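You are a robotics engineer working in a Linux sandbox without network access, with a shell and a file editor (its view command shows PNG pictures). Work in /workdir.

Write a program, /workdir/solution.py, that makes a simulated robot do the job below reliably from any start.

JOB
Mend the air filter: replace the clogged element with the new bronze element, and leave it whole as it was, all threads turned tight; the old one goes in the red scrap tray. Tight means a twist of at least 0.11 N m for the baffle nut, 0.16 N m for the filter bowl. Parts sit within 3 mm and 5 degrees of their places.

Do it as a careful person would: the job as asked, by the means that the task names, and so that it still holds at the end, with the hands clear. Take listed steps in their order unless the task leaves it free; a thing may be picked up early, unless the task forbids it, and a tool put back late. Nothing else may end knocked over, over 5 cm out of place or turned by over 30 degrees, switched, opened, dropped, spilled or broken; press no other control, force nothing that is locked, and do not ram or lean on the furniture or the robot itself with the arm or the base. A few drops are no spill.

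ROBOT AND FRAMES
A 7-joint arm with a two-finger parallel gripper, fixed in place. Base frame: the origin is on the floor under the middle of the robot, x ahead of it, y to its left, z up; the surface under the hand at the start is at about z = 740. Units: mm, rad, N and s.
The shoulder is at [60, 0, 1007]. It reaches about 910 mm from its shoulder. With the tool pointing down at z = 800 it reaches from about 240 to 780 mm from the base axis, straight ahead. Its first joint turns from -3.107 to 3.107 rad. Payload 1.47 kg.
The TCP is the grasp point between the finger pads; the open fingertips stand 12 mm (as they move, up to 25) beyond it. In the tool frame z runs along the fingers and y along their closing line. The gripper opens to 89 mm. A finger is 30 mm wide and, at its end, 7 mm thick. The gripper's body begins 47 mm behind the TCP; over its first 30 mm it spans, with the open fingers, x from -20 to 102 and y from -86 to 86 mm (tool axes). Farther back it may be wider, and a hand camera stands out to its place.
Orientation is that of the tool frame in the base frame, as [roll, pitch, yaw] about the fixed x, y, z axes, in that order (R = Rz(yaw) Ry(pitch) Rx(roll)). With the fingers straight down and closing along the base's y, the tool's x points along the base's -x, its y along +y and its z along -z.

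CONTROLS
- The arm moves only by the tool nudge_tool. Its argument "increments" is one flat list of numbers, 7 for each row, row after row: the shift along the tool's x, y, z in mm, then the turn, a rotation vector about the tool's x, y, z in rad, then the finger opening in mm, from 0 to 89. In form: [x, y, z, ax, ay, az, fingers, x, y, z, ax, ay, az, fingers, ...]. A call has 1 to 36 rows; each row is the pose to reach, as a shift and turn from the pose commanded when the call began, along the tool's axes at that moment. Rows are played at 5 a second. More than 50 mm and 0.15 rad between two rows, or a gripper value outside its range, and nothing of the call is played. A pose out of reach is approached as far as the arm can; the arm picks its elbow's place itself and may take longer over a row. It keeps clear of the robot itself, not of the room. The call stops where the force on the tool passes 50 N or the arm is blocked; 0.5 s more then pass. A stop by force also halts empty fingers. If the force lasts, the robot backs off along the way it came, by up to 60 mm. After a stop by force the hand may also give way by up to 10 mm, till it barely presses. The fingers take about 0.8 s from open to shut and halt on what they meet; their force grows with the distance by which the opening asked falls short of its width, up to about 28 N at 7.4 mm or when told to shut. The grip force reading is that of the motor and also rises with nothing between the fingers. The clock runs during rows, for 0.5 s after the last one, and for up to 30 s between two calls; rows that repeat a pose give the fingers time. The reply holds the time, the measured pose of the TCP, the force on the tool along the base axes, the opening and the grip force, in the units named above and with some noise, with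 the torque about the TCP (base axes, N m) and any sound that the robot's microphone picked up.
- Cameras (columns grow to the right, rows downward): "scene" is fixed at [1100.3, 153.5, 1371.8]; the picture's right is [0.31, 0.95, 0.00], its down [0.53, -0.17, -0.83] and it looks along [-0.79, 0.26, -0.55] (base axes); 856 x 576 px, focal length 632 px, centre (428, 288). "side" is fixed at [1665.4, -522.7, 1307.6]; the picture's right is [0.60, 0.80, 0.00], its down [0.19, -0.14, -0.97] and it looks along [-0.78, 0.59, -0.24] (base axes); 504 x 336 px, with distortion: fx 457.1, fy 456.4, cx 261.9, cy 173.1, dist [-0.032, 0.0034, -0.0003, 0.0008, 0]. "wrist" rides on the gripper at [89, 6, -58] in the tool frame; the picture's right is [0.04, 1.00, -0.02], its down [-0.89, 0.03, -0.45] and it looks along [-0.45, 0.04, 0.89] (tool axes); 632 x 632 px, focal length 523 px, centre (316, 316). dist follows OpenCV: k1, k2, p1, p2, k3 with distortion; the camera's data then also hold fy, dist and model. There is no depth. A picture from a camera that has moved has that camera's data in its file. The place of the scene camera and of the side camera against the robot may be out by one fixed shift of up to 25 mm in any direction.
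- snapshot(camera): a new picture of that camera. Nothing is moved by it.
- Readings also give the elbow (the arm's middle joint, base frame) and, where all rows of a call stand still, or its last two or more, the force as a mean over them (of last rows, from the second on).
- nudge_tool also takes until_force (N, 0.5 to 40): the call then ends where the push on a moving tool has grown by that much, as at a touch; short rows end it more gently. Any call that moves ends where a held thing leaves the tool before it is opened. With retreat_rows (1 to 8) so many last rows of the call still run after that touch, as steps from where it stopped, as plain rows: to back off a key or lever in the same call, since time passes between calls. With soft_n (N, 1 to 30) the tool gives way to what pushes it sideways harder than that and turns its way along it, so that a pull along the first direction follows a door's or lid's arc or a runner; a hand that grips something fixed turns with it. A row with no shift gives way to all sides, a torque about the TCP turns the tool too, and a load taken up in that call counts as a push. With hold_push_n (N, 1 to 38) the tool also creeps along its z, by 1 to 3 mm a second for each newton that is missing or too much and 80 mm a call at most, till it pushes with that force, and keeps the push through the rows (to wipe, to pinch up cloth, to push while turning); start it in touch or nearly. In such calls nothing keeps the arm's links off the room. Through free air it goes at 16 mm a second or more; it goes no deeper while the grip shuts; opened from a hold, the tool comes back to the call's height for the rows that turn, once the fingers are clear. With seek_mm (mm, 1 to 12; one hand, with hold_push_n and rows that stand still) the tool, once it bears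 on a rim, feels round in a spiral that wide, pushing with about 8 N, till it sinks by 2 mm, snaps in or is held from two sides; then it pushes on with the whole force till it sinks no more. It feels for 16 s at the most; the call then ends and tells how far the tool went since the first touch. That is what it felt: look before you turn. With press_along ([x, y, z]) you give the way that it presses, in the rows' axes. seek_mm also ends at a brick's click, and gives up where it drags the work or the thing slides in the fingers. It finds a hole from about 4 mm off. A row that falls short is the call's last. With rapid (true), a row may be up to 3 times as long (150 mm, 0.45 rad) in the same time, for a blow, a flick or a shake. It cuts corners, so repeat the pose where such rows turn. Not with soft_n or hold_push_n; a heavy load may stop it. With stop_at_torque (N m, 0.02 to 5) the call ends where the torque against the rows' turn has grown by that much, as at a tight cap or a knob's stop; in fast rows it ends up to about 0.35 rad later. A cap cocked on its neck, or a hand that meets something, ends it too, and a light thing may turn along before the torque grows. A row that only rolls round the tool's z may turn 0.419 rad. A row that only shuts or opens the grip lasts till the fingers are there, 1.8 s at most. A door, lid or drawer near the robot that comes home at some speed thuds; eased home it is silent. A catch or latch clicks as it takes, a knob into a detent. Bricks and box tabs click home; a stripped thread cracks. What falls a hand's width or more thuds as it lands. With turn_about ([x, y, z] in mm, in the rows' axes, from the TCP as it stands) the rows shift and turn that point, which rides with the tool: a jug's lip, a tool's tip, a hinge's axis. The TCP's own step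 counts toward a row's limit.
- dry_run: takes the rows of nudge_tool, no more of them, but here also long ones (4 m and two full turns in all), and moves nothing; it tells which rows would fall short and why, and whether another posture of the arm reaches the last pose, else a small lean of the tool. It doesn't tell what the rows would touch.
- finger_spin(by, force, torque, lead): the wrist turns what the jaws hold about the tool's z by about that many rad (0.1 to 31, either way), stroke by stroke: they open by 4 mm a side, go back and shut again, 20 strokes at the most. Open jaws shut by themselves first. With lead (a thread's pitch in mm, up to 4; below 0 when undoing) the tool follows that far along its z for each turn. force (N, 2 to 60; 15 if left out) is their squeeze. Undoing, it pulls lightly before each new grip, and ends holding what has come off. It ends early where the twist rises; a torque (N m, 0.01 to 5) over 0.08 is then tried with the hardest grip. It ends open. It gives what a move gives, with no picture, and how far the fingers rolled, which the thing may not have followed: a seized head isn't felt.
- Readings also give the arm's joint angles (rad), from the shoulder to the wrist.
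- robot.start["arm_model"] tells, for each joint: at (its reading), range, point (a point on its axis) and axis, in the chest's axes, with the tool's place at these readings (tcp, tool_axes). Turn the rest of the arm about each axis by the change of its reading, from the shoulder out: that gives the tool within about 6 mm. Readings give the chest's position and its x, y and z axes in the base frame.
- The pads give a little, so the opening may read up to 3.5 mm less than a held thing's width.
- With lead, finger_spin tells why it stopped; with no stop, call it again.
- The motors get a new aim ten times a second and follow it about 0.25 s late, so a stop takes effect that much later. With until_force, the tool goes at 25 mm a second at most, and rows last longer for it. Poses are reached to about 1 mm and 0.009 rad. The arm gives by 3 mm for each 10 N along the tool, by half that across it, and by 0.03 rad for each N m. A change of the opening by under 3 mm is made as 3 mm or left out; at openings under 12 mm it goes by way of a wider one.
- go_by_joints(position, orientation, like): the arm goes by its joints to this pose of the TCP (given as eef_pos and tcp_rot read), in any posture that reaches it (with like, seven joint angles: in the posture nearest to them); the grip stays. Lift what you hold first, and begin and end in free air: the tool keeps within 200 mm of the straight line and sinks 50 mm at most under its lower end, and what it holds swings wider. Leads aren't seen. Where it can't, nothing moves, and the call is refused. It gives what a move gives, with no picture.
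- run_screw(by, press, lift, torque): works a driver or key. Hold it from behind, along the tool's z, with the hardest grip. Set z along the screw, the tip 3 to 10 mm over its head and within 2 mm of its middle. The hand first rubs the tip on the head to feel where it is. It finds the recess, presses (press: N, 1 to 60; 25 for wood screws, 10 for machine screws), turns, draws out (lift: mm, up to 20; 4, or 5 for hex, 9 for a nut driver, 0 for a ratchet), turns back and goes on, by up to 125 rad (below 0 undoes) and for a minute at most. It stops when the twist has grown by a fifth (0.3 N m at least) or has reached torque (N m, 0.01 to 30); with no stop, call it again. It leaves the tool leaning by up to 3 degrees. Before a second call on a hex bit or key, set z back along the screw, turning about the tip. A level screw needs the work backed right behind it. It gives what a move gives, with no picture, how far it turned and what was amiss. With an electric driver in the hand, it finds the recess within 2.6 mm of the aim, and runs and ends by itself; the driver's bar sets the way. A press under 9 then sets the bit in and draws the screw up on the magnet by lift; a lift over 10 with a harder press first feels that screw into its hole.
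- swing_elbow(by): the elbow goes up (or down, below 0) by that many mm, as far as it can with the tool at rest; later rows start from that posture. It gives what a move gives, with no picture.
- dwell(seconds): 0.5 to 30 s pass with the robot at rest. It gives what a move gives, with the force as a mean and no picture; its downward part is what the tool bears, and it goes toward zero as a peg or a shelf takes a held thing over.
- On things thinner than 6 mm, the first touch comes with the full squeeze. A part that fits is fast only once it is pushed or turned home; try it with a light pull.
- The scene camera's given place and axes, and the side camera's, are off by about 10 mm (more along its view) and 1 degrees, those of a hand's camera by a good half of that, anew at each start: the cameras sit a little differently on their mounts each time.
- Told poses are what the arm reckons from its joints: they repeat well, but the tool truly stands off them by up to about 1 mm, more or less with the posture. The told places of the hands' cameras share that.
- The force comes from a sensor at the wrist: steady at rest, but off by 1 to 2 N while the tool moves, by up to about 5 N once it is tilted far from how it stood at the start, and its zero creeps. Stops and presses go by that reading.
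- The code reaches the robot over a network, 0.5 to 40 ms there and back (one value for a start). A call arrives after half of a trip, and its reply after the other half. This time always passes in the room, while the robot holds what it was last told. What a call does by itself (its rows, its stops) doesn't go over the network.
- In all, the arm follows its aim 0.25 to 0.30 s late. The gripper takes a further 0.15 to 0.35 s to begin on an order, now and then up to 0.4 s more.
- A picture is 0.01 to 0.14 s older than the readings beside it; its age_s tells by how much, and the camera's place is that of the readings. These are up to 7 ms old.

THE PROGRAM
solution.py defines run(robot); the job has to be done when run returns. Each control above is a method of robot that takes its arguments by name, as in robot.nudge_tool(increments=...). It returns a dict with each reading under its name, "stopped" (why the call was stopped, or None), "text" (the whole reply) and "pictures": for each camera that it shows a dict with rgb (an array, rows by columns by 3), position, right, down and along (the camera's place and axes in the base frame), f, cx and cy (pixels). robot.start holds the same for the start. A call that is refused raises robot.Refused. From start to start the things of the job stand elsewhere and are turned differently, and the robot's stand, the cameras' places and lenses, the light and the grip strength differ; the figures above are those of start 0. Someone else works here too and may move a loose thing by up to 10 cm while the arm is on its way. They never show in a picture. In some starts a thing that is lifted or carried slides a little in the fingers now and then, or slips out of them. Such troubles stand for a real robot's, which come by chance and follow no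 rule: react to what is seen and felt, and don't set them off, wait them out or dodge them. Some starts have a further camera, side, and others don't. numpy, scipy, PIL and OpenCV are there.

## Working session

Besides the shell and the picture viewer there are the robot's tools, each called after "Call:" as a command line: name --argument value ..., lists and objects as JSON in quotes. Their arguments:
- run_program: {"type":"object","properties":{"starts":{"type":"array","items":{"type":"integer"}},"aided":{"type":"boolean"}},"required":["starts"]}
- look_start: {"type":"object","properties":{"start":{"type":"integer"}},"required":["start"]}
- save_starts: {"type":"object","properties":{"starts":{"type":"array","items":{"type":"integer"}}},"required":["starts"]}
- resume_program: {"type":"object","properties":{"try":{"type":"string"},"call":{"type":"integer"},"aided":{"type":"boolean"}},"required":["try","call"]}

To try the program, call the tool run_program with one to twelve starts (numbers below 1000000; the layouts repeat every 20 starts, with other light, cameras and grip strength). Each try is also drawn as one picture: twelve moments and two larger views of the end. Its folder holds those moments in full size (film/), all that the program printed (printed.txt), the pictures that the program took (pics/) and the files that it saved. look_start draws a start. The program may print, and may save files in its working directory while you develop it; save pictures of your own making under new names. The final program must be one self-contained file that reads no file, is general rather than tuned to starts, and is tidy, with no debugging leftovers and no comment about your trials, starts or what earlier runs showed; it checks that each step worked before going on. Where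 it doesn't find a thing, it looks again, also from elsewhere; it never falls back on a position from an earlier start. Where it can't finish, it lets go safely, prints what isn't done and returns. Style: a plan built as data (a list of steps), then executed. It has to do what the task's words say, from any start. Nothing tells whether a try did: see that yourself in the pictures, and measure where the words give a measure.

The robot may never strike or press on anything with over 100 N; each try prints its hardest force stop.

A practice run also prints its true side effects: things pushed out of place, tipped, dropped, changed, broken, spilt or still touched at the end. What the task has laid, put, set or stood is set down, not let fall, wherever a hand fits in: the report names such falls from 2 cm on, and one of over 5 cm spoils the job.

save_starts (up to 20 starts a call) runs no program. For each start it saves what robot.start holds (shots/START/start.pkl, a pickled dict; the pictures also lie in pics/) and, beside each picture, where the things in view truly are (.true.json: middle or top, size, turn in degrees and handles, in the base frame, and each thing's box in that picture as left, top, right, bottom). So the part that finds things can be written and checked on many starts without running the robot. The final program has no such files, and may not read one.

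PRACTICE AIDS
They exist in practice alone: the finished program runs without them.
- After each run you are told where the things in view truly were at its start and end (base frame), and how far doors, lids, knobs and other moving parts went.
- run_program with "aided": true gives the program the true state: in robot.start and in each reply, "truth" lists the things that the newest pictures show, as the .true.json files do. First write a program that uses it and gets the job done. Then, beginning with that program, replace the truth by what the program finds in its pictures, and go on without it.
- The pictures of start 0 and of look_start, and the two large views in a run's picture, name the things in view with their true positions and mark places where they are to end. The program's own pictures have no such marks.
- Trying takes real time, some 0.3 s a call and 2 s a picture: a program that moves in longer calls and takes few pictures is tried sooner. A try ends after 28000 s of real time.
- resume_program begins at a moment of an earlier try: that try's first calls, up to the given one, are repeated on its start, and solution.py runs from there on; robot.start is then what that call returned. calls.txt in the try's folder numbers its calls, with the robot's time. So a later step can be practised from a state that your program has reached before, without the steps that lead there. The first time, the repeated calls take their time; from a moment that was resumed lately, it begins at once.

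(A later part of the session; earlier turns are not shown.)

```bash
cd /workdir; wc -l dev/p*.py; cat dev/build.sh
```

```text
   59 dev/p0_head.py
   41 dev/p1_parts.py
  105 dev/p2_view.py
  212 dev/p3_vision.py
  197 dev/p4_arm.py
  315 dev/p5_bench.py
  350 dev/p6_job.py
 1279 total
#!/bin/bash
# build.sh [extra files]: assemble solution.py
cd /workdir/dev; cat p0_head.py p1_parts.py p2_view.py p3_vision.py p4_arm.py p5_bench.py p6_job.py "$@" > ../solution.py; python3 -m py_compile ../solution.py && wc -l ../solution.py
python3 lint.py
```

```bash
cd /workdir/dev; cat p0_head.py p1_parts.py p4_arm.py
```

```text
"""Mend the air filter: take it apart, scrap the clogged element, rebuild it round the bronze one.

The hand camera is calibrated on the bench itself, parts are found by fitting their shapes to
its pictures, and whatever is set down or fitted is finished by touch. Units: mm, rad, N, N m.
"""
import contextlib
import functools
import itertools
import math
from dataclasses import dataclass, replace
from typing import Callable

import cv2
import numpy as np
from scipy.optimize import least_squares
from scipy.spatial.transform import Rotation

UP = np.array([0.0, 0.0, 1.0])
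SHOULDER = np.array([60.0, 0.0, 1007.0])
LEFTMOST = 1.6  # beyond this azimuth the arm comes near the mast on its stand
NOMINAL_BENCH = 740.0
TRAY_FLOOR, TRAY_RIM = 4.0, 30.0
OPEN = 89.0
FINGERTIP = 24.2  # how far the shut fingers reach beyond the TCP


class Mishap(Exception):
    """Something went wrong that another attempt may put right."""


class OutOfReach(Mishap):
    """The arm fell short of a pose."""


def require(condition, complaint):
    if not condition:
        raise Mishap(complaint)


def unit(v):
    return v / np.maximum(np.linalg.norm(v, axis=-1, keepdims=True), 1e-9)


def heading(angle):
    """The level direction at this angle, or one for each of many."""
    return np.stack([np.cos(angle), np.sin(angle), np.zeros_like(angle)], -1)


def azimuth(point):
    return math.atan2(point[1] - SHOULDER[1], point[0] - SHOULDER[0])


def apart(a, b):
    """The distance as seen from above."""
    return np.linalg.norm((np.asarray(a) - b)[..., :2], axis=-1)


def at_height(point, z):
    return np.array([point[0], point[1], z], float)


@dataclass(frozen=True)
class Part:
    """A round part. Heights run from its foot, but for seat: its foot over the bench when fitted."""
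    name: str
    pieces: tuple        # cylinders: (colour, radius, from, to, bore radius)
    seat: float
    grip: float          # where the TCP goes to hold it from above
    width: float         # between the pads
    crisp: float         # how clearly its edges must show for a match to count
    taper: float = 0.0   # how its axis slopes when it lies
    lead: float = 0.0    # pitch of its thread
    travel: float = 0.0  # from the start of the thread to its seat
    twist: float = 0.0   # what it is tightened to: the job's figure with a good margin

    @property
    def radius(self):
        return self.pieces[0][1]

    @property
    def height(self):
        return self.pieces[-1][3]

    def middle(self, pose):
        """The middle of its first piece, which is the one that its colour gives away."""
        return pose.foot + pose.axis * self.pieces[0][3] / 2

    def lowest(self, pose):
        """The height of what it rests on."""
        return pose.foot[2] - self.radius * math.sin(pose.tilt)


BOWL = Part("filter bowl", (("blue", 28.6, 0, 18, 0), (None, 25.7, 18, 72, 0),
                            ("brass", 5.9, 92, 98, 0), ("brass", 3.4, 98, 106, 0)),
            seat=48.5, grip=66, width=51.5, crisp=0.42, taper=0.053,
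            lead=2.0, travel=4.7, twist=0.28)
NUT = Part("baffle nut", (("white", 17, 0, 14, 4.3),),
           seat=100, grip=26, width=34, crisp=0.5, lead=1.25, travel=7.5, twist=0.2)
OLD = Part("clogged element", (("dark", 14.7, 0, 42, 9.5),), seat=58, grip=31, width=29, crisp=0.6)
NEW = Part("bronze element", (("bronze", 14.7, 0, 42, 9.5),), seat=58, grip=31, width=29, crisp=0.6)


def tool_axes(yaw, lean=0.0):
    """The tool pointing down, turned about the vertical and leaning about its closing line.

    The camera is on the side that yaw points to, and a lean above 0 raises it.
    """
    return Rotation.from_euler("ZXY", [yaw, math.pi, lean]).as_matrix()


def wrap(angle):
    return (angle + math.pi) % math.tau - math.pi


@dataclass(frozen=True, eq=False)
class Stance:
    """A pose of the hand."""
    tcp: np.ndarray
    yaw: float
    lean: float = 0.0

    def tool(self):
        return tool_axes(self.yaw, self.lean)

    def wrist(self):
        along = self.tool[:, 2]
        flange = self.tcp - 247 * along
        return flange + 76 * unit(np.cross(np.cross(along, SHOULDER - flange), along))

    @property
    def slack(self):
        """How much farther the arm could stretch."""
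        return 643 - np.linalg.norm(self.wrist - SHOULDER)

    @property
    def upright(self):
        return replace(self, lean=0.0)

    def near(self, other, distance):
        turn = abs(wrap(self.yaw - other.yaw)) + abs(self.lean - other.lean)
        return np.linalg.norm(self.tcp - other.tcp) <= distance and turn <= 0.1

    def shifted(self, by):
        return replace(self, tcp=self.tcp + by)

    def raised(self, by):
        return self.shifted(UP * by)

    def at_height(self, z):
        return self.raised(z - self.tcp[2])

    def within_reach(self):
        """The nearest stance on the line from the shoulder's axis that the arm can take."""
        outward = heading(azimuth(self.tcp))
        stance = self.shifted(outward * max(270 - apart(self.tcp, SHOULDER), 0))
        while stance.slack < 0 and apart(stance.tcp, SHOULDER) > 270:
            stance = stance.shifted(outward * (stance.slack - 0.1))
        return stance

    def clearance(self, points, opening):
        """The least distance from the hand and wrist to the points; below 0 for a point inside."""
        boxes = np.array([  # in the tool's axes: x from, x to, half of y, z to
            (-15, 15, opening / 2 + 12, 25), (-18, 18, 86, -8), (-40, 40, 86, -47),
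            (-20, 102, 30, -47), (-75, 105, 60, -77)])
        x, y, z = ((points - self.tcp) @ self.tool).T[:, :, None]
        gaps = np.array([np.maximum(boxes[:, 0] - x, x - boxes[:, 1]), abs(y) - boxes[:, 2],
                         np.maximum(z - boxes[:, 3], -300 - z)])
        to_boxes = np.linalg.norm(np.maximum(gaps, 0), axis=0) + np.minimum(gaps.max(0), 0)
        return np.c_[to_boxes, np.linalg.norm(points - self.wrist, axis=1) - 95].min(initial=999)

    def merit(self, obstacles, opening):
        """Its clearance, less what it costs in reach and in awkward postures of the arm."""
        clearance = self.clearance(obstacles, opening)
        roll = abs(wrap(self.yaw - azimuth(self.tcp)))
        straight_wrist = max(math.sin(self.lean) * math.cos(roll) - 0.2, 0)
        stretch = 0.4 * max(40 - self.slack, 0) + 300 * (self.slack < 0)
        toward_mast = max(azimuth(self.wrist) - LEFTMOST - 0.2, 0)
        strain = stretch + 2 * roll + 15 * (roll > 2.6) + 150 * straight_wrist + 300 * toward_mast
        return min(clearance, 30) + 15 * min(clearance - 2, 0) - strain


class Arm:
    """The robot's controls, in the base frame."""

    def __init__(self, robot):
        self.robot = robot
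        self.reply = robot.start
        self.opening = OPEN

    @property
    def tcp(self):
        return np.array(self.reply["eef_pos"], float)

    @property
    def tool(self):
        return Rotation.from_euler("xyz", self.reply["tcp_rot"]).as_matrix()

    @property
    def stance(self):
        tool = self.tool
        return Stance(self.tcp, math.atan2(tool[0, 1], -tool[1, 1]), math.atan2(tool[2, 0], -tool[2, 2]))

    @property
    def joints(self):
        return np.array(self.reply["joint angles"], float)

    def call(self, control, **arguments):
        """Use a control, and tell why it stopped if it did."""
        self.reply = getattr(self.robot, control)(**arguments)
        return self.reply["stopped"] or ""

    def picture(self, camera="wrist"):
        return self.robot.snapshot(camera=camera)["pictures"][camera]

    def rows(self, stances):
        """The shifts and turns that lead through the stances; turns run on past half a turn."""
        tcp, tool, rows = self.tcp, self.tool, []
        for stance in stances:
            turn = Rotation.from_matrix(tool.T @ stance.tool).as_rotvec()
            if rows and np.linalg.norm(turn - rows[-1][3:]) > math.pi:
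                turn -= math.tau * unit(turn)
            rows.append(np.r_[(stance.tcp - tcp) @ tool, turn])
        pieces = math.ceil(max(np.linalg.norm(rows[0][:3]) / 45, np.linalg.norm(rows[0][3:]) / 0.135, 1))
        return [rows[0] * k / pieces for k in range(1, pieces)] + rows

    def increments(self, rows):
        return [float(value) for row in rows for value in (*row, self.opening)]

    def play(self, rows, **options):
        return self.call("nudge_tool", increments=self.increments(rows), **options)

    def set_fingers(self, opening):
        self.opening = opening
        self.play(np.zeros((1, 6)))

    def holds(self, width):
        return self.opening == 0 and -5 < self.reply["grip_width"] - width < 7

    def path(self, goal, step):
        """Stances along a straight line, with the wrist rolling the way that has room."""
        now = self.stance
        turn = wrap(goal.yaw - now.yaw)
        last_joint = self.joints[6] + wrap(azimuth(goal.tcp) - azimuth(now.tcp)) - turn
        turn += last_joint - wrap(last_joint)
        shift, tip = goal.tcp - now.tcp, goal.lean - now.lean
        count = math.ceil(max(np.linalg.norm(shift) / step, math.hypot(turn, tip) / 0.13, 1))
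        return [Stance(now.tcp + shift * k, now.yaw + turn * k, now.lean + tip * k).within_reach()
                for k in np.arange(1, count + 1) / count]

    def can_reach(self, goal):
        way = self.path(goal.at_height(max(self.tcp[2], goal.tcp[2] + 70)), 40)[::-3][::-1]
        return "would fall short" not in self.robot.dry_run(increments=self.increments(self.rows(way + [goal])))

    def choose(self, stances, merit):
        """The stance of most merit that is in reach."""
        ranked = sorted(stances, key=merit, reverse=True)
        return next(filter(self.can_reach, ranked[:40]), ranked[0])

    def move(self, goal, step=30, touch=None):
        """Go to a stance. With touch (N), stop on meeting something and tell whether that happened."""
        way = self.path(goal, step)
        options = {"until_force": touch} if touch else {}
        for first in range(0, len(way), 22):
            stretch = way[first:first + 22]
            stop = self.play(self.rows(stretch + stretch[-1:]), **options)
            if "as much as was asked" in stop:
                return True
            require(not stop, f"the arm stopped: {stop}")
            self.check_at(stretch[-1], 15)
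        return False

    def settle(self, goal):
        """Go to a stance, and make up for what the move fell short by."""
        for _ in range(3):
            self.move(goal)
            if self.stance.near(goal.within_reach(), 0.8):
                break
        self.check_at(goal.within_reach(), 5)

    def check_at(self, stance, distance):
        if not self.stance.near(stance, distance):
            raise OutOfReach("the arm can't get there")

    def raise_elbow(self):
        """Keep the elbow from sagging to one side, where the forearm would meet the stand's mast."""
        if abs(math.sin(self.joints[2])) > 0.3:
            self.call("swing_elbow", by=200)

    def untwist(self, z):
        """If the upper arm has rolled over, swing it back, with the empty hand at a free height z."""
        if abs(self.joints[2]) > 1.7:
            self.move(self.stance.at_height(z))
            for reach, swing in ((460, -40), (600, 200)):
                self.move(Stance(at_height(SHOULDER + reach * heading(0.9), z), 0.9))
                self.call("swing_elbow", by=swing)
```

```bash
cd /workdir/dev; cat p5_bench.py
```

```text
def column(foot, radius, height):
    """Points over the top of an upright cylinder."""
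    rings = heading(np.linspace(0, math.tau, 24, endpoint=False)) * np.reshape([1, 0.5], (2, 1, 1))
    return foot + UP * height + radius * rings.reshape(-1, 3)


def depth_inside(outline, point):
    return cv2.pointPolygonTest(np.float32(outline[:, :2]), (float(point[0]), float(point[1])), True)


def centroid(outline):
    moments = cv2.moments(np.float32(outline[:, :2]))
    return np.array([moments["m10"] / moments["m00"], moments["m01"] / moments["m00"], outline[0, 2]])


def all_round(point):
    """The yaws that the hand can take over a point."""
    return azimuth(point) + np.linspace(-2.9, 2.9, 30)


def scene_sight(picture):
    height, width = picture["rgb"].shape[:2]
    middle = picture["rgb"][height // 3:-height // 3, width // 3:-width // 3]
    return Sight(picture, np.zeros(6), np.median(middle, axis=(0, 1)))


class Bench:
    """What is known of the bench and the things on it, and the looking that keeps it known."""

    def __init__(self, arm):
        self.arm = arm
        self.mount = np.zeros(6)
        self.z = NOMINAL_BENCH
        self.colour = None
        self.filter = None               # the point of the bench under the filter's stud
        self.housing = np.zeros((0, 3))
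        self.leaflet = np.zeros((0, 3))
        self.ground = np.zeros((0, 3))   # spots with bare bench all round them
        self.tray = None                 # its corners
        self.places = {}                 # where each part was last seen

    def seated(self, part):
        return Pose(self.filter + UP * part.seat, UP)

    def over_filter(self, pose):
        return apart(pose.foot, self.filter) < 60 and pose.foot[2] > self.z + 30

    def on_stud(self, pose):
        return self.over_filter(pose) and apart(pose.foot, self.filter) < 8 and not pose.tilt

    def in_tray(self, pose):
        return depth_inside(self.tray, pose.foot + pose.axis * OLD.height / 2) > 10

    def obstacles(self, but=None):
        """Points on the tops of everything that is known to stand here."""
        points = [self.leaflet, self.housing]
        if self.tray is not None:
            points += list(np.linspace(self.tray, np.roll(self.tray, 1, axis=0), 20))
        for part, pose in self.places.items():
            for _, radius, low, high, _ in part.pieces * (part != but):
                points += [column(pose.foot + pose.axis * along, radius, radius * math.sin(pose.tilt))
                           for along in (low, high)]
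        return np.concatenate(points)

    def obstacles_for(self, part, point):
        """What to mind in holding a part at a point: over the filter, not what the part goes round."""
        points = self.obstacles(but=part)
        return points[np.maximum(apart(points, self.filter), apart(point, self.filter)) > 30]

    def travel(self, goal, hang=30):
        """Go up, upright over whatever is in the way, and down; hand and load reach hang below the TCP."""
        arm, points, now = self.arm, self.obstacles(), self.arm.stance
        tallest = points[len(self.leaflet):, 2].max(initial=self.z)
        z = max(tallest + 22 + hang, goal.tcp[2], min(now.tcp[2], self.z + 310))
        way = [stance.upright for stance in arm.path(goal, 30)] + [goal]
        while z < self.z + 320 and any(stance.at_height(z).clearance(points, OPEN) < 15 for stance in way):
            z += 20
        if not goal.at_height(z).near(now.at_height(z), 10):
            for stance in (now, now.upright, goal.upright, goal):
                if not stance.at_height(z).near(arm.stance, 3):
                    arm.move(stance.at_height(z))
            arm.raise_elbow()
        arm.settle(goal)

    def sight(self):
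        return Sight(self.arm.picture(), self.mount, self.colour)

    def picture_from(self, point, roll, height, ahead=0, aside=0):
        """A picture from over a point, the TCP ahead and aside of it along the tool's level axes.

        Where that is out of reach the camera is turned to the side, whence it sees farther out.
        """
        for yaw in azimuth(point) + np.array([roll, math.copysign(max(abs(roll), 1.6), roll)]):
            stance = Stance(at_height(point, self.z + height) + tool_axes(yaw) @ [ahead, aside, 0], yaw)
            if stance.slack > -25:
                break
        with contextlib.suppress(OutOfReach):
            self.travel(stance)
        return self.arm.picture()

    def sight_from(self, *lookout, **offsets):
        return Sight(self.picture_from(*lookout, **offsets), self.mount, self.colour)

    def blob_middles(self, part, sight, z):
        """Where things of the part's colour and rough size stand or lie at level z."""
        colour, radius, _, high, _ = part.pieces[0]
        blobs = sight.blobs(colour, z + high / 2, 0.2 * radius ** 2, 16 * radius ** 2)
        middles = [at_height(centroid(sight.on_plane(blob, z + high / 2)), z)
                   for blob in blobs if sight.shows(blob, 4).all()]
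        return [m for m in middles if self.nearby(m) and not self.printed(m, sight)][:5]

    def nearby(self, point):
        return 200 < apart(point, SHOULDER) < 860 and (self.filter is None or apart(point, self.filter) < 560)

    def printed(self, point, sight):
        """Whether the sight shows the leaflet where the point would be."""
        face = self.leaflet[(self.leaflet - sight.eye) @ sight.axes[:, 2] > 20]
        if len(face) < 3:
            return False
        outline = cv2.convexHull(np.float32(sight.project(face)))[:, 0]
        return depth_inside(outline, sight.project(point)) > 0

    def resting(self, part, sight):
        """How the part would rest on the bench at each blob of its colour, and where; best match first."""
        found = [(max((fit_as(part, [sight], middle, part.radius) for fit_as in RESTING), key=score_of), middle)
                 for middle in self.blob_middles(part, sight, self.z)]
        return sorted(found, key=lambda pair: -pair[0].score)

    def suspects(self, part, sight):
        """Points on the bench, or up on the filter, where the sight may show the part resting."""
        for pose, middle in self.resting(part, sight):
            if pose.plausible:
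                yield middle
        for middle in self.blob_middles(part, sight, self.z + 80):
            if apart(middle, self.filter) < 40:
                yield middle

    def examine(self, part, point):
        """Look at such a point from two sides. Returns how the part stands, lies or else leans there."""
        height = 200 + (point[2] - self.z) / 2
        sights = [self.sight_from(point, roll, height) for roll in (-0.9, 0.9)]
        shift = part.radius + 5
        return (best_of(fit_as(part, sights, point + UP * 4, shift, 5) for fit_as in RESTING)
                or best_of([fit_lying(part, sights, point, shift, 30, tip=math.pi / 2)]))

    def refit(self, part, pose, sights):
        """The part's pose as the sights show it, if it is about the pose given."""
        if self.on_stud(pose):
            return fit_standing(part, sights, self.filter + UP * (part.seat + part.travel / 2), 6, part.travel / 2)
        return fit(part, sights, pose, 8, turn=0.3)

    def spot_tray(self, sight):
        """The corners of the tray or of as much of it as shows, and whether that is all of it."""
        for blob in sight.blobs("red", self.z + 15, 2500, 22000):
            low, high = (np.float32(sight.on_plane(blob, self.z + z)[:, :2]) for z in (0, TRAY_RIM))
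            area, outline = cv2.intersectConvexConvex(low, high)
            box = cv2.minAreaRect(outline if area > 0 else high)
            short, long = sorted(box[1])
            corners = np.array([at_height(corner, self.z + TRAY_RIM) for corner in cv2.boxPoints(box)])
            if short < 125 and long < 155 and self.nearby(corners.mean(0)):
                return corners, short > 92 and long > 121 and area > 0.85 * short * long
        return None, False

    def take_stock(self, sight, but=None):
        """Note where the sight shows the tray and the parts that stand on the bench."""
        corners, whole = self.spot_tray(sight)
        if whole:
            self.tray = corners
        for part in {BOWL, NUT, NEW} - {but}:
            last = self.places.get(part)
            if last and (self.on_stud(last) or self.refit(part, last, [sight]).convincing):
                continue
            middles = [m for m in self.blob_middles(part, sight, self.z) if apart(m, self.filter) > 60]
            for pose in best_of(fit_standing(part, [sight], m, part.radius) for m in middles)[:1]:
                self.places[part] = pose

    def lookouts(self):
        """Points, rolls and heights that between them show the whole bench."""
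        for shift, rolls in ((0, (0, 1.6, -1.6)), (-0.55, (0, 1.6, -1.6, -2.5)), (0.3, (-1.6, 0, 2.5))):
            point = SHOULDER + 520 * heading(min(azimuth(self.filter) + shift, LEFTMOST + 0.15))
            for roll in rolls:
                yield point, roll, 320

    def scene_hints(self, find):
        """Lookouts over the points that find picks out of a new picture of the scene camera."""
        for point in find(scene_sight(self.arm.picture("scene"))):
            yield point, 0, 305

    def locate(self, part):
        """Find a part: where it was, else where the scene camera suggests, else anywhere."""
        def likely(sight):
            return [middle for _, middle in self.resting(part, sight)[:2]]

        self.arm.untwist(self.z + 305)
        last, examined = self.places.get(part), []
        known = [(last.foot, 0, 215), (last.foot, 0, 305)] if last else []
        for lookout in itertools.chain(known, self.scene_hints(likely), self.lookouts()):
            sight = self.sight_from(*lookout, ahead=30)
            self.take_stock(sight, but=part)
            poses = best_of(self.refit(part, pose, [sight]) for pose in (last, self.seated(part)) if pose)
            for point in [] if poses else self.suspects(part, sight):
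                if all(np.linalg.norm(point - other) > 15 for other in examined):
                    examined.append(point)
                    poses = self.examine(part, point)
                    if poses:
                        break
            if poses:
                self.places[part] = poses[0]
                return poses[0]
        raise Mishap(f"the {part.name} is nowhere to be seen")

    def locate_tray(self):
        """Find the tray in the same way."""
        def reds(sight):
            middles = [centroid(sight.on_plane(blob, self.z)) for blob in sight.blobs("red", self.z, 6000, 40000)]
            return [middle for middle in middles if self.nearby(middle)][:3]

        known = [] if self.tray is None else [(self.tray.mean(0), 0, 240)]
        for point, roll, height in itertools.chain(known, self.scene_hints(reds), self.lookouts()):
            for _ in range(3):
                corners, whole = self.spot_tray(self.sight_from(point, roll, height, ahead=50))
                if whole:
                    self.tray = corners
                    return
                if corners is None:
                    break
                point, height = corners.mean(0), 305
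        raise Mishap("the scrap tray is nowhere to be seen")

    def free_spot(self, ease=lambda spot, obstacles: 0):
        """A handy place on the bare bench with room round it; ease tells how well it suits the hand."""
        require(len(self.ground), "there is no free place on the bench")
        points = self.obstacles()
        tall = points[points[:, 2] > self.z + 45]

        def merit(spot):
            room = min(apart(points, spot).min(), 75) + 0.5 * min(apart(tall, spot).min(), 125)
            inland = min((apart(self.ground, spot) < 60).sum(), 12)
            remote = (0.1 * apart(spot, self.filter) + max(abs(apart(spot, SHOULDER) - 480) - 130, 0)
                      + 500 * max(azimuth(spot) - LEFTMOST, 0))
            return room + inland - remote + ease(spot, points)

        return max(self.ground, key=merit)

    def find_filter(self):
        """Find the filter by its blue collar, to within the hand camera's unknown mount error."""
        def bowls(sight):
            poses = [fit_standing(BOWL, [sight], middle, 30, rise=15)
                     for middle in self.blob_middles(BOWL, sight, self.z + BOWL.seat)]
            return [pose.foot for pose in best_of(poses)]

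        sweep = [(SHOULDER + 580 * heading(azimuth(self.arm.tcp) + turn), 0, 330)
                 for turn in (0, 0.4, -0.4, 0.8, -0.8, 1.2, -1.2)]
        for point, roll, height in itertools.chain(self.scene_hints(bowls), sweep):
            picture = self.picture_from(point, roll, height, ahead=30)
            view = View(picture)
            colours, shown = view.rectify(view.rgb, level_grid(point, self.z, 150, 5))
            self.colour = np.median(colours[shown], axis=0)
            for foot in bowls(Sight(picture, self.mount, self.colour)):
                self.filter = at_height(foot, self.z)
                self.places = {BOWL: self.seated(BOWL)}
                return
        raise Mishap("the filter is nowhere to be seen")

    def feel_height(self, spot):
        """The bench's height at a bare spot, by a light touch of the shut fingers."""
        arm = self.arm
        arm.opening = 0
        obstacles = self.obstacles()
        stance = arm.choose([Stance(spot + UP * FINGERTIP, yaw) for yaw in all_round(spot)],
                            lambda stance: stance.merit(obstacles, 0))
        self.travel(stance.raised(30))
        require(arm.move(stance.raised(-30), step=2, touch=3), "the bench isn't where it seemed")
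        arm.move(arm.stance.raised(3))
        require(arm.move(arm.stance.raised(-7), step=0.5, touch=2), "the bench isn't where it seemed")
        z = arm.tcp[2] - FINGERTIP
        arm.move(arm.stance.raised(50))
        arm.opening = OPEN
        return z

    def survey(self):
        """Look all round the filter: calibrate the hand camera and map the bench."""
        self.mount, self.z = np.zeros(6), NOMINAL_BENCH
        self.find_filter()
        rolls = np.array([2.4, 0.8, -0.8, -2.4, -1.6, 0, 1.6])
        pictures = [self.picture_from(self.filter, *lookout) for lookout in zip(
            rolls, [305] * 4 + [215] * 3, [0, 40, -10, 30, 20, 0, 20], [40, -40, 40, -40, 0, 25, -25])]
        self.mount, self.z, spots = calibrate(pictures, self.filter)
        require(len(spots) > 80, "the hand camera could not be calibrated")
        views = [View(picture, self.mount) for picture in pictures]
        samples = [view.rectify(view.rgb, level_grid(self.filter, self.z, 170, 5)) for view in views[:4]]
        self.colour = np.median(np.concatenate([colours[shown] for colours, shown in samples]), axis=0)
        self.map_out(pictures, spots)
        z = self.feel_height(self.free_spot())
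        self.mount[:3] += (z - self.z) * views[0].axes[2]
        self.z = z
        self.map_out(pictures, spots)

    def map_out(self, pictures, spots):
        sights = [Sight(picture, self.mount, self.colour) for picture in pictures]
        bowl = fit_standing(BOWL, sights[4:], at_height(self.filter, self.z + BOWL.seat), 20, rise=4)
        require(bowl.convincing, "the filter doesn't show clearly")
        self.filter = at_height(bowl.foot, self.z)
        self.places = {part: self.seated(part) for part in (BOWL, NUT, OLD)}
        self.housing = fit_housing(sights, self.filter)
        self.leaflet = fit_leaflet(sights[:4], self.filter)
        for sight in sights[:4]:
            self.take_stock(sight)
        spots = np.array([at_height(s, self.z) for i, s in enumerate(spots) if (apart(spots[:i], s) > 12).all()])
        patches = spots[:, None] + level_grid([0, 0], 0, 32, 8).reshape(1, -1, 3)
        bare = np.max([np.prod(sight.colour_at("bench", patches), axis=0) for sight in sights], axis=0).mean(1)
        spots = spots[bare > 0.75]
        self.ground = np.array([spot for spot in spots if (apart(spots, spot) < 42).sum() >= 6])
```

```bash
cd /workdir/dev; cat p6_job.py
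```

```text
LOW_LEAN = -0.6  # a lying part is taken at this lean, and stood up at a quarter turn more
STROKE = 3.2     # about how far the wrist rolls between two grips when it spins a part


class Grip:
    """A way of closing the jaws on a part, and what follows from it for setting the part down."""

    def __init__(self, part, pose, stance):
        self.part, self.pose, self.stance = part, pose, stance
        x, y, z = pose.axis @ stance.tool
        endwise, righting = abs(y) > 0.7, round(math.atan2(x, -z), 2)
        self.stands = not endwise and -0.65 < righting < 1.1
        self.lean = righting if self.stands else stance.lean
        base = pose.foot if self.stands else at_height(stance.tcp, part.lowest(pose))
        self.base = (base - stance.tcp) @ stance.tool  # what meets the bench, in the tool's axes
        self.coaxial = self.stands and not righting and math.hypot(*self.base[:2]) < 1
        self.width = part.height if endwise else part.width
        self.opening = self.width + (24 if self.coaxial else 13)

    def merit(self, obstacles):
        """That of its stance, less for a shallow grip and for one that has to be changed on the way."""
        shallow = self.base[2] > self.part.grip + 5
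        handling = 30 * (not self.coaxial) + 25 * (not self.stands) + 30 * shallow
        return self.stance.merit(obstacles, self.opening) - handling

    def over(self, point, yaw):
        """The stance that sets the part down at a point."""
        return Stance(point - tool_axes(yaw, self.lean) @ self.base, yaw, self.lean)

    def ease(self, stance, obstacles):
        """The merit of a stance for setting the part down, and for taking it up again if it lies."""
        again = Stance(stance.tcp, stance.yaw + self.pose.bearing - self.stance.yaw, LOW_LEAN)
        return min(s.merit(obstacles, self.width + 20) for s in [stance] + [again] * (not self.stands))

    def ease_at(self, point, obstacles):
        """The same for a place. Where the part couldn't be stood up before, it can't be now."""
        futile = not self.stands and apart(point, self.stance.tcp) < 100
        return max(self.ease(self.over(point, yaw), obstacles) for yaw in all_round(point)[2::4]) - 60 * futile


def grips(part, pose):
    """The ways of gripping a part, with the fingertips clear of what it rests on."""
    def across(pose, along=part.grip):
        yaws = pose.bearing + np.array([0, math.pi]) if pose.tilt else all_round(pose.foot)
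        return [(pose, along, yaw) for yaw in yaws]

    holds = across(pose)
    if len(part.pieces) == 1 and pose.tilt > 0.9:
        holds += across(Pose(pose.foot + pose.axis * part.height, -pose.axis))
        holds += [(pose, part.height / 2, pose.bearing + side * math.pi / 2) for side in (-1, 1)]
    elif len(part.pieces) == 1:
        holds += across(pose, part.height + 10)
    for lean, aside in [*itertools.product((0, 0.3, -0.3), (0, 7, -7)), (0.6, 0), (LOW_LEAN, 0)]:
        for way_up, along, yaw in holds:
            tcp = way_up.foot + way_up.axis * along + heading(yaw) * aside
            floor = part.lowest(pose) + 2 + FINGERTIP * math.cos(lean) + 15 * abs(math.sin(lean))
            yield Grip(part, way_up, Stance(at_height(tcp, max(tcp[2], floor)), yaw, lean))


class Mechanic:
    """The steps of the job. Each finds out how things stand, so it can be tried again."""

    def __init__(self, robot):
        self.arm = Arm(robot)
        self.bench = Bench(self.arm)
        self.grip = None    # while a part is carried
        self.fallen = None  # the part that last left the fingers without being set down

    def survey(self):
        self.bench.survey()

    def set_aside(self, part):
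        """If a part is on the filter, take it off and put it on the bench."""
        bench = self.bench
        if bench.over_filter(bench.locate(part)):
            self.pick(part)
            self.park()
            require(not bench.over_filter(bench.locate(part)), f"the {part.name} is still on the filter")

    def scrap(self, part):
        """Set a part down in the scrap tray, unless that has been done."""
        bench, fallen, self.fallen = self.bench, self.fallen, None
        bench.locate_tray()
        if not bench.in_tray(bench.locate(part)) or fallen == part:
            self.take(part)
            self.set_down(lambda: at_height(bench.tray.mean(0), bench.z + TRAY_FLOOR))
            bench.locate_tray()
            require(bench.in_tray(bench.locate(part)), f"the {part.name} isn't in the tray")

    def mount(self, part):
        """Bring a part from the bench to its place on the filter; screw it tight if it has a thread."""
        self.set_aside(part)
        self.take(part)
        self.lower_onto_filter()
        if part.lead:
            self.tighten(part)
        self.let_go()
        self.check_seat(part)

    def withdraw(self):
        """Let go of anything held, setting it down somewhere else than here, and raise the hand."""
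        arm, bench = self.arm, self.bench
        if self.grip and arm.holds(self.grip.width):
            bench.ground = bench.ground[apart(bench.ground, arm.tcp) > 50]
            self.park()
        elif self.grip:
            self.fallen = self.grip.part
            bench.places[self.fallen] = Pose(at_height(arm.tcp, bench.z), UP)
        if arm.tcp[2] < bench.z + 200 or not arm.opening:
            self.let_go()

    def unload(self):
        """Lower what is held until something bears it, and let go."""
        if self.grip:
            self.arm.move(self.arm.stance.at_height(self.bench.z + FINGERTIP), step=2, touch=4)
        self.let_go()

    def take(self, part):
        """Get a part upright into the upright hand, if need be by way of a better place."""
        self.pick(part)
        for _ in range(3):
            if not self.grip.coaxial:
                self.park()
                self.bench.locate(part)
                self.pick(part)
        require(self.grip.coaxial, f"the {part.name} doesn't stay upright")

    def choose_grip(self, part, threaded):
        """The best way of gripping a part that was just seen; one that is hemmed in is eased out first."""
        bench = self.bench
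        for _ in range(6):
            pose = bench.seated(part) if threaded else bench.places[part]
            obstacles = bench.obstacles_for(part, part.middle(pose))
            ways = {grip.stance: grip for grip in grips(part, pose) if grip.coaxial or not threaded}
            grip = ways[self.arm.choose(ways, lambda stance: ways[stance].merit(obstacles))]
            require(grip.stance.slack >= 0, f"the {part.name} is out of reach")
            if grip.stance.clearance(obstacles, grip.opening) > -4:
                return grip
            require(not bench.on_stud(pose), "there is no room round the filter")
            self.ease_out(part, pose, obstacles)
            bench.locate(part)
        raise Mishap(f"the {part.name} is hemmed in")

    def ease_out(self, part, pose, obstacles):
        """Roll or slide a part toward open bench, under a light touch of the shut fingers."""
        arm, middle = self.arm, pose.foot + pose.axis * part.height / 2
        sides = heading(pose.bearing + math.pi / 2 * np.array([1, 3] if pose.tilt > 0.9 else [0, 1, 2, 3]))
        way = max(sides, key=lambda side: np.linalg.norm(obstacles - middle - 25 * side, axis=1).min())
        top = middle + UP * (part.radius * math.sin(pose.tilt) + part.height / 2 * abs(pose.axis[2]))
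        stances = [Stance(top - FINGERTIP * tool_axes(yaw, lean)[:, 2], yaw, lean)
                   for yaw in math.atan2(way[1], way[0]) + np.array([0, math.pi]) for lean in (0, 0.3, -0.3)]
        stance, arm.opening = arm.choose(stances, lambda s: s.merit(obstacles, 0) - 40 * abs(s.lean)), 0
        self.bench.travel(stance.raised(40))
        arm.move(stance.raised(-10), step=1.5, touch=2)
        require(abs(arm.tcp[2] - stance.tcp[2]) < 9, f"the {part.name} is hemmed in")
        arm.play(arm.rows(arm.path(arm.stance.shifted(45 * way), 2.5)), hold_push_n=3)
        arm.move(arm.stance.raised(60), step=10)
        arm.opening = OPEN

    def pick(self, part):
        """Grip a part, unscrew it if it is on its thread, and lift it."""
        arm, bench = self.arm, self.bench
        threaded = part.lead and bench.on_stud(bench.places[part])
        grip = self.choose_grip(part, threaded)
        pose, stance, arm.opening = grip.pose, grip.stance, grip.opening
        watched = not threaded and not stance.lean
        bench.travel(stance.raised(70))
        if watched:
            seen = bench.refit(part, pose, [bench.sight()])
            require(seen.plausible, f"the {part.name} isn't where it was")
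            stance, pose = stance.shifted(part.middle(seen) - part.middle(pose)), seen
        arm.settle(stance.raised(50))
        if arm.move(stance, step=5, touch=6):
            require(arm.tcp[2] < stance.tcp[2] + 8, f"the fingers met something at the {part.name}")
            stance = stance.at_height(arm.tcp[2] + 1.5)
        arm.settle(stance)
        if watched and grip.coaxial:  # between the fingers it is shaded, and only partly in view
            seen = fit(part, [bench.sight()], pose, 8)
            require(seen.score > 0.6 * part.crisp and apart(seen.foot, pose.foot) < 3, f"the {part.name} has moved")
        if threaded:
            self.unscrew(part)
        else:
            arm.set_fingers(0)
        require(arm.holds(grip.width), f"the fingers missed the {part.name}")
        self.grip = Grip(part, pose, stance)
        del bench.places[part]
        require(not arm.move(arm.stance.raised(20), step=4, touch=20), f"the {part.name} doesn't come free")
        self.check_grip()

    def check_grip(self):
        require(self.arm.holds(self.grip.width), f"the {self.grip.part.name} slipped out of the fingers")

    def spin(self, part, way, **options):
        """Give a part up to two turns on (way 1) or off (-1). Returns why that stopped, and the mm gained."""
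        stop = self.arm.call("finger_spin", by=12.5 * way, force=28, lead=way * part.lead, **options)
        self.arm.opening = 0 if "come off" in stop else part.width + 12
        return stop, abs(self.arm.reply["fingers rolled"]) * part.lead / math.tau

    def line_up(self, part, gap, roll):
        """Put the open fingers round a part that is about that far from its seat."""
        tcp = self.bench.seated(part).foot + UP * (part.grip + np.clip(gap, 0, part.travel))
        self.arm.settle(Stance(tcp, azimuth(tcp) + roll))

    def unscrew(self, part):
        """Turn a part until it has come off its thread; it is then still held."""
        arm, gap, stop = self.arm, 0.0, ""
        for _ in range(10):
            self.line_up(part, gap, -STROKE / 2)
            if stop:  # it binds: ease it back a little
                arm.set_fingers(0)
                arm.play([[0, 0, 0.1 * k, 0, 0, 0.33 * k] for k in (1, 2, 3)], stop_at_torque=0.3)
            stop, gained = self.spin(part, -1)
            if "come off" in stop:
                return
            gap += gained
        raise Mishap(f"the {part.name} doesn't come off its thread")

    def tighten(self, part):
        """Turn a part down its thread until the twist is there."""
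        gap = part.travel
        for _ in range(8):
            stop, gained = self.spin(part, 1, torque=part.twist)
            gap -= gained
            if stop or gap < -4:
                break
            self.line_up(part, gap, STROKE / 2)
        require("rose to the torque" in stop, f"the {part.name} doesn't get tight")
        require(gap < 0.3 * part.travel, f"the {part.name} jams on its thread")

    def carry_to(self, point):
        """Carry the held part over a point, and look. Returns the stance for setting it there."""
        arm, bench, grip, part = self.arm, self.bench, self.grip, self.grip.part
        obstacles = bench.obstacles_for(part, point)
        yaw = arm.choose([grip.over(point, yaw) for yaw in all_round(point)],
                         lambda stance: grip.ease(stance, obstacles)).yaw
        bench.travel(grip.over(at_height(point, bench.z + 138), yaw), hang=math.hypot(*grip.base, part.radius))
        self.check_grip()
        sight = bench.sight()
        bench.take_stock(sight, but=part)
        if grip.coaxial:  # has it slid down in the fingers?
            foot = arm.tcp + arm.tool @ grip.base
            seen = fit_standing(part, [sight], foot - UP * 13, 0.5, rise=18)
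            if seen.plausible and foot[2] - seen.foot[2] > 2.5:
                grip.base[2] += foot[2] - seen.foot[2]
        return grip.over(point, yaw)

    def park(self):
        self.set_down(lambda: self.bench.free_spot(self.grip.ease_at))

    def set_down(self, choose):
        """Set the held part down at the point that choose gives, once a look shows that it still does."""
        arm, part = self.arm, self.grip.part
        for _ in range(4):
            point = choose()
            stance = self.carry_to(point)
            if apart(choose(), point) < 15:
                break
        leeway = 16 if self.grip.coaxial else 30  # only in a coaxial grip is a slide seen
        require(not arm.move(stance.raised(leeway), step=8, touch=5), "something is in the way")
        require(arm.move(stance.raised(-14), step=1.5, touch=3), f"nothing bears the {part.name}")
        self.check_grip()
        self.bench.places[part] = Pose(point, UP)
        self.let_go()

    def let_go(self):
        """Open the fingers and lift them clear."""
        arm, self.grip = self.arm, None
        if not arm.opening:
            arm.set_fingers(min(arm.reply["grip_width"] + 20, OPEN))
        arm.move(arm.stance.raised(70), step=15)
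        arm.opening = OPEN

    def lower_onto_filter(self):
        """Lower the held part over the stud until it rests on its seat or on the start of its thread."""
        arm, part = self.arm, self.grip.part
        rest = self.bench.seated(part).foot + UP * part.travel
        stance = self.carry_to(rest)
        if not arm.move(stance.raised(12), step=5, touch=4):
            arm.settle(stance.raised(12))
            arm.move(stance.raised(-10), step=1, touch=3)
        self.check_grip()
        if part.lead and arm.tcp[2] > stance.tcp[2] + 1.5:
            arm.play(np.zeros((10, 6)), hold_push_n=6, seek_mm=5)
        else:
            arm.play(np.zeros((5, 6)), hold_push_n=6)
        self.check_grip()
        require(np.all(abs(arm.tcp - stance.tcp) < 3), f"the {part.name} doesn't go on")
        self.bench.places[part], self.grip = Pose(rest, UP), None

    def check_seat(self, part):
        """See from two sides that a part sits where it belongs."""
        bench, seat = self.bench, self.bench.seated(part).foot
        sights = [bench.sight_from(seat, roll, part.seat + part.height + 80) for roll in (-1.2, 1.2)]
        pose = fit_standing(part, sights, seat + UP * part.travel / 2, 8, rise=part.travel / 2 + 3)
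        require(pose.plausible, f"the {part.name} isn't on the filter")
        bench.places[part] = pose
        error = pose.foot - seat
        require(apart(error, 0) < 2 and abs(error[2]) < 3, f"the {part.name} is off by {error.round(1)} mm")


@dataclass(frozen=True)
class Step:
    goal: str
    action: Callable
    parts: tuple = ()


PLAN = [
    Step("find the filter and map the bench", Mechanic.survey),
    Step("unscrew the filter bowl and stand it aside", Mechanic.set_aside, (BOWL,)),
    Step("unscrew the baffle nut and lay it aside", Mechanic.set_aside, (NUT,)),
    Step("put the clogged element in the scrap tray", Mechanic.scrap, (OLD,)),
    Step("seat the bronze element", Mechanic.mount, (NEW,)),
    Step("screw the baffle nut on tight", Mechanic.mount, (NUT,)),
    Step("screw the filter bowl on tight", Mechanic.mount, (BOWL,)),
    Step("see that the clogged element is still in the tray", Mechanic.scrap, (OLD,)),
    Step("take the hand clear", Mechanic.withdraw),
]
RECOVERY = 3 * [Step("free the hand", Mechanic.withdraw)] + [Step("unload the hand", Mechanic.unload)]
ATTEMPTS = 10


def attempt(mechanic, step):
    try:
        step.action(mechanic, *step.parts)
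        return True
    except (Mishap, mechanic.arm.robot.Refused) as trouble:
        print(f"Trying to {step.goal}: {trouble}.")
        return False


def accomplish(mechanic, step):
    """Try a step until it works, freeing the hand safely after each failure."""
    for _ in range(ATTEMPTS):
        if attempt(mechanic, step):
            return True
        if not any(attempt(mechanic, remedy) for remedy in RECOVERY):
            break
    return False


def run(robot):
    mechanic = Mechanic(robot)
    for number, step in enumerate(PLAN):
        if not accomplish(mechanic, step):
            print("Not done:", "; ".join(rest.goal for rest in PLAN[number:]))
            return
    print("The filter is mended.")
```

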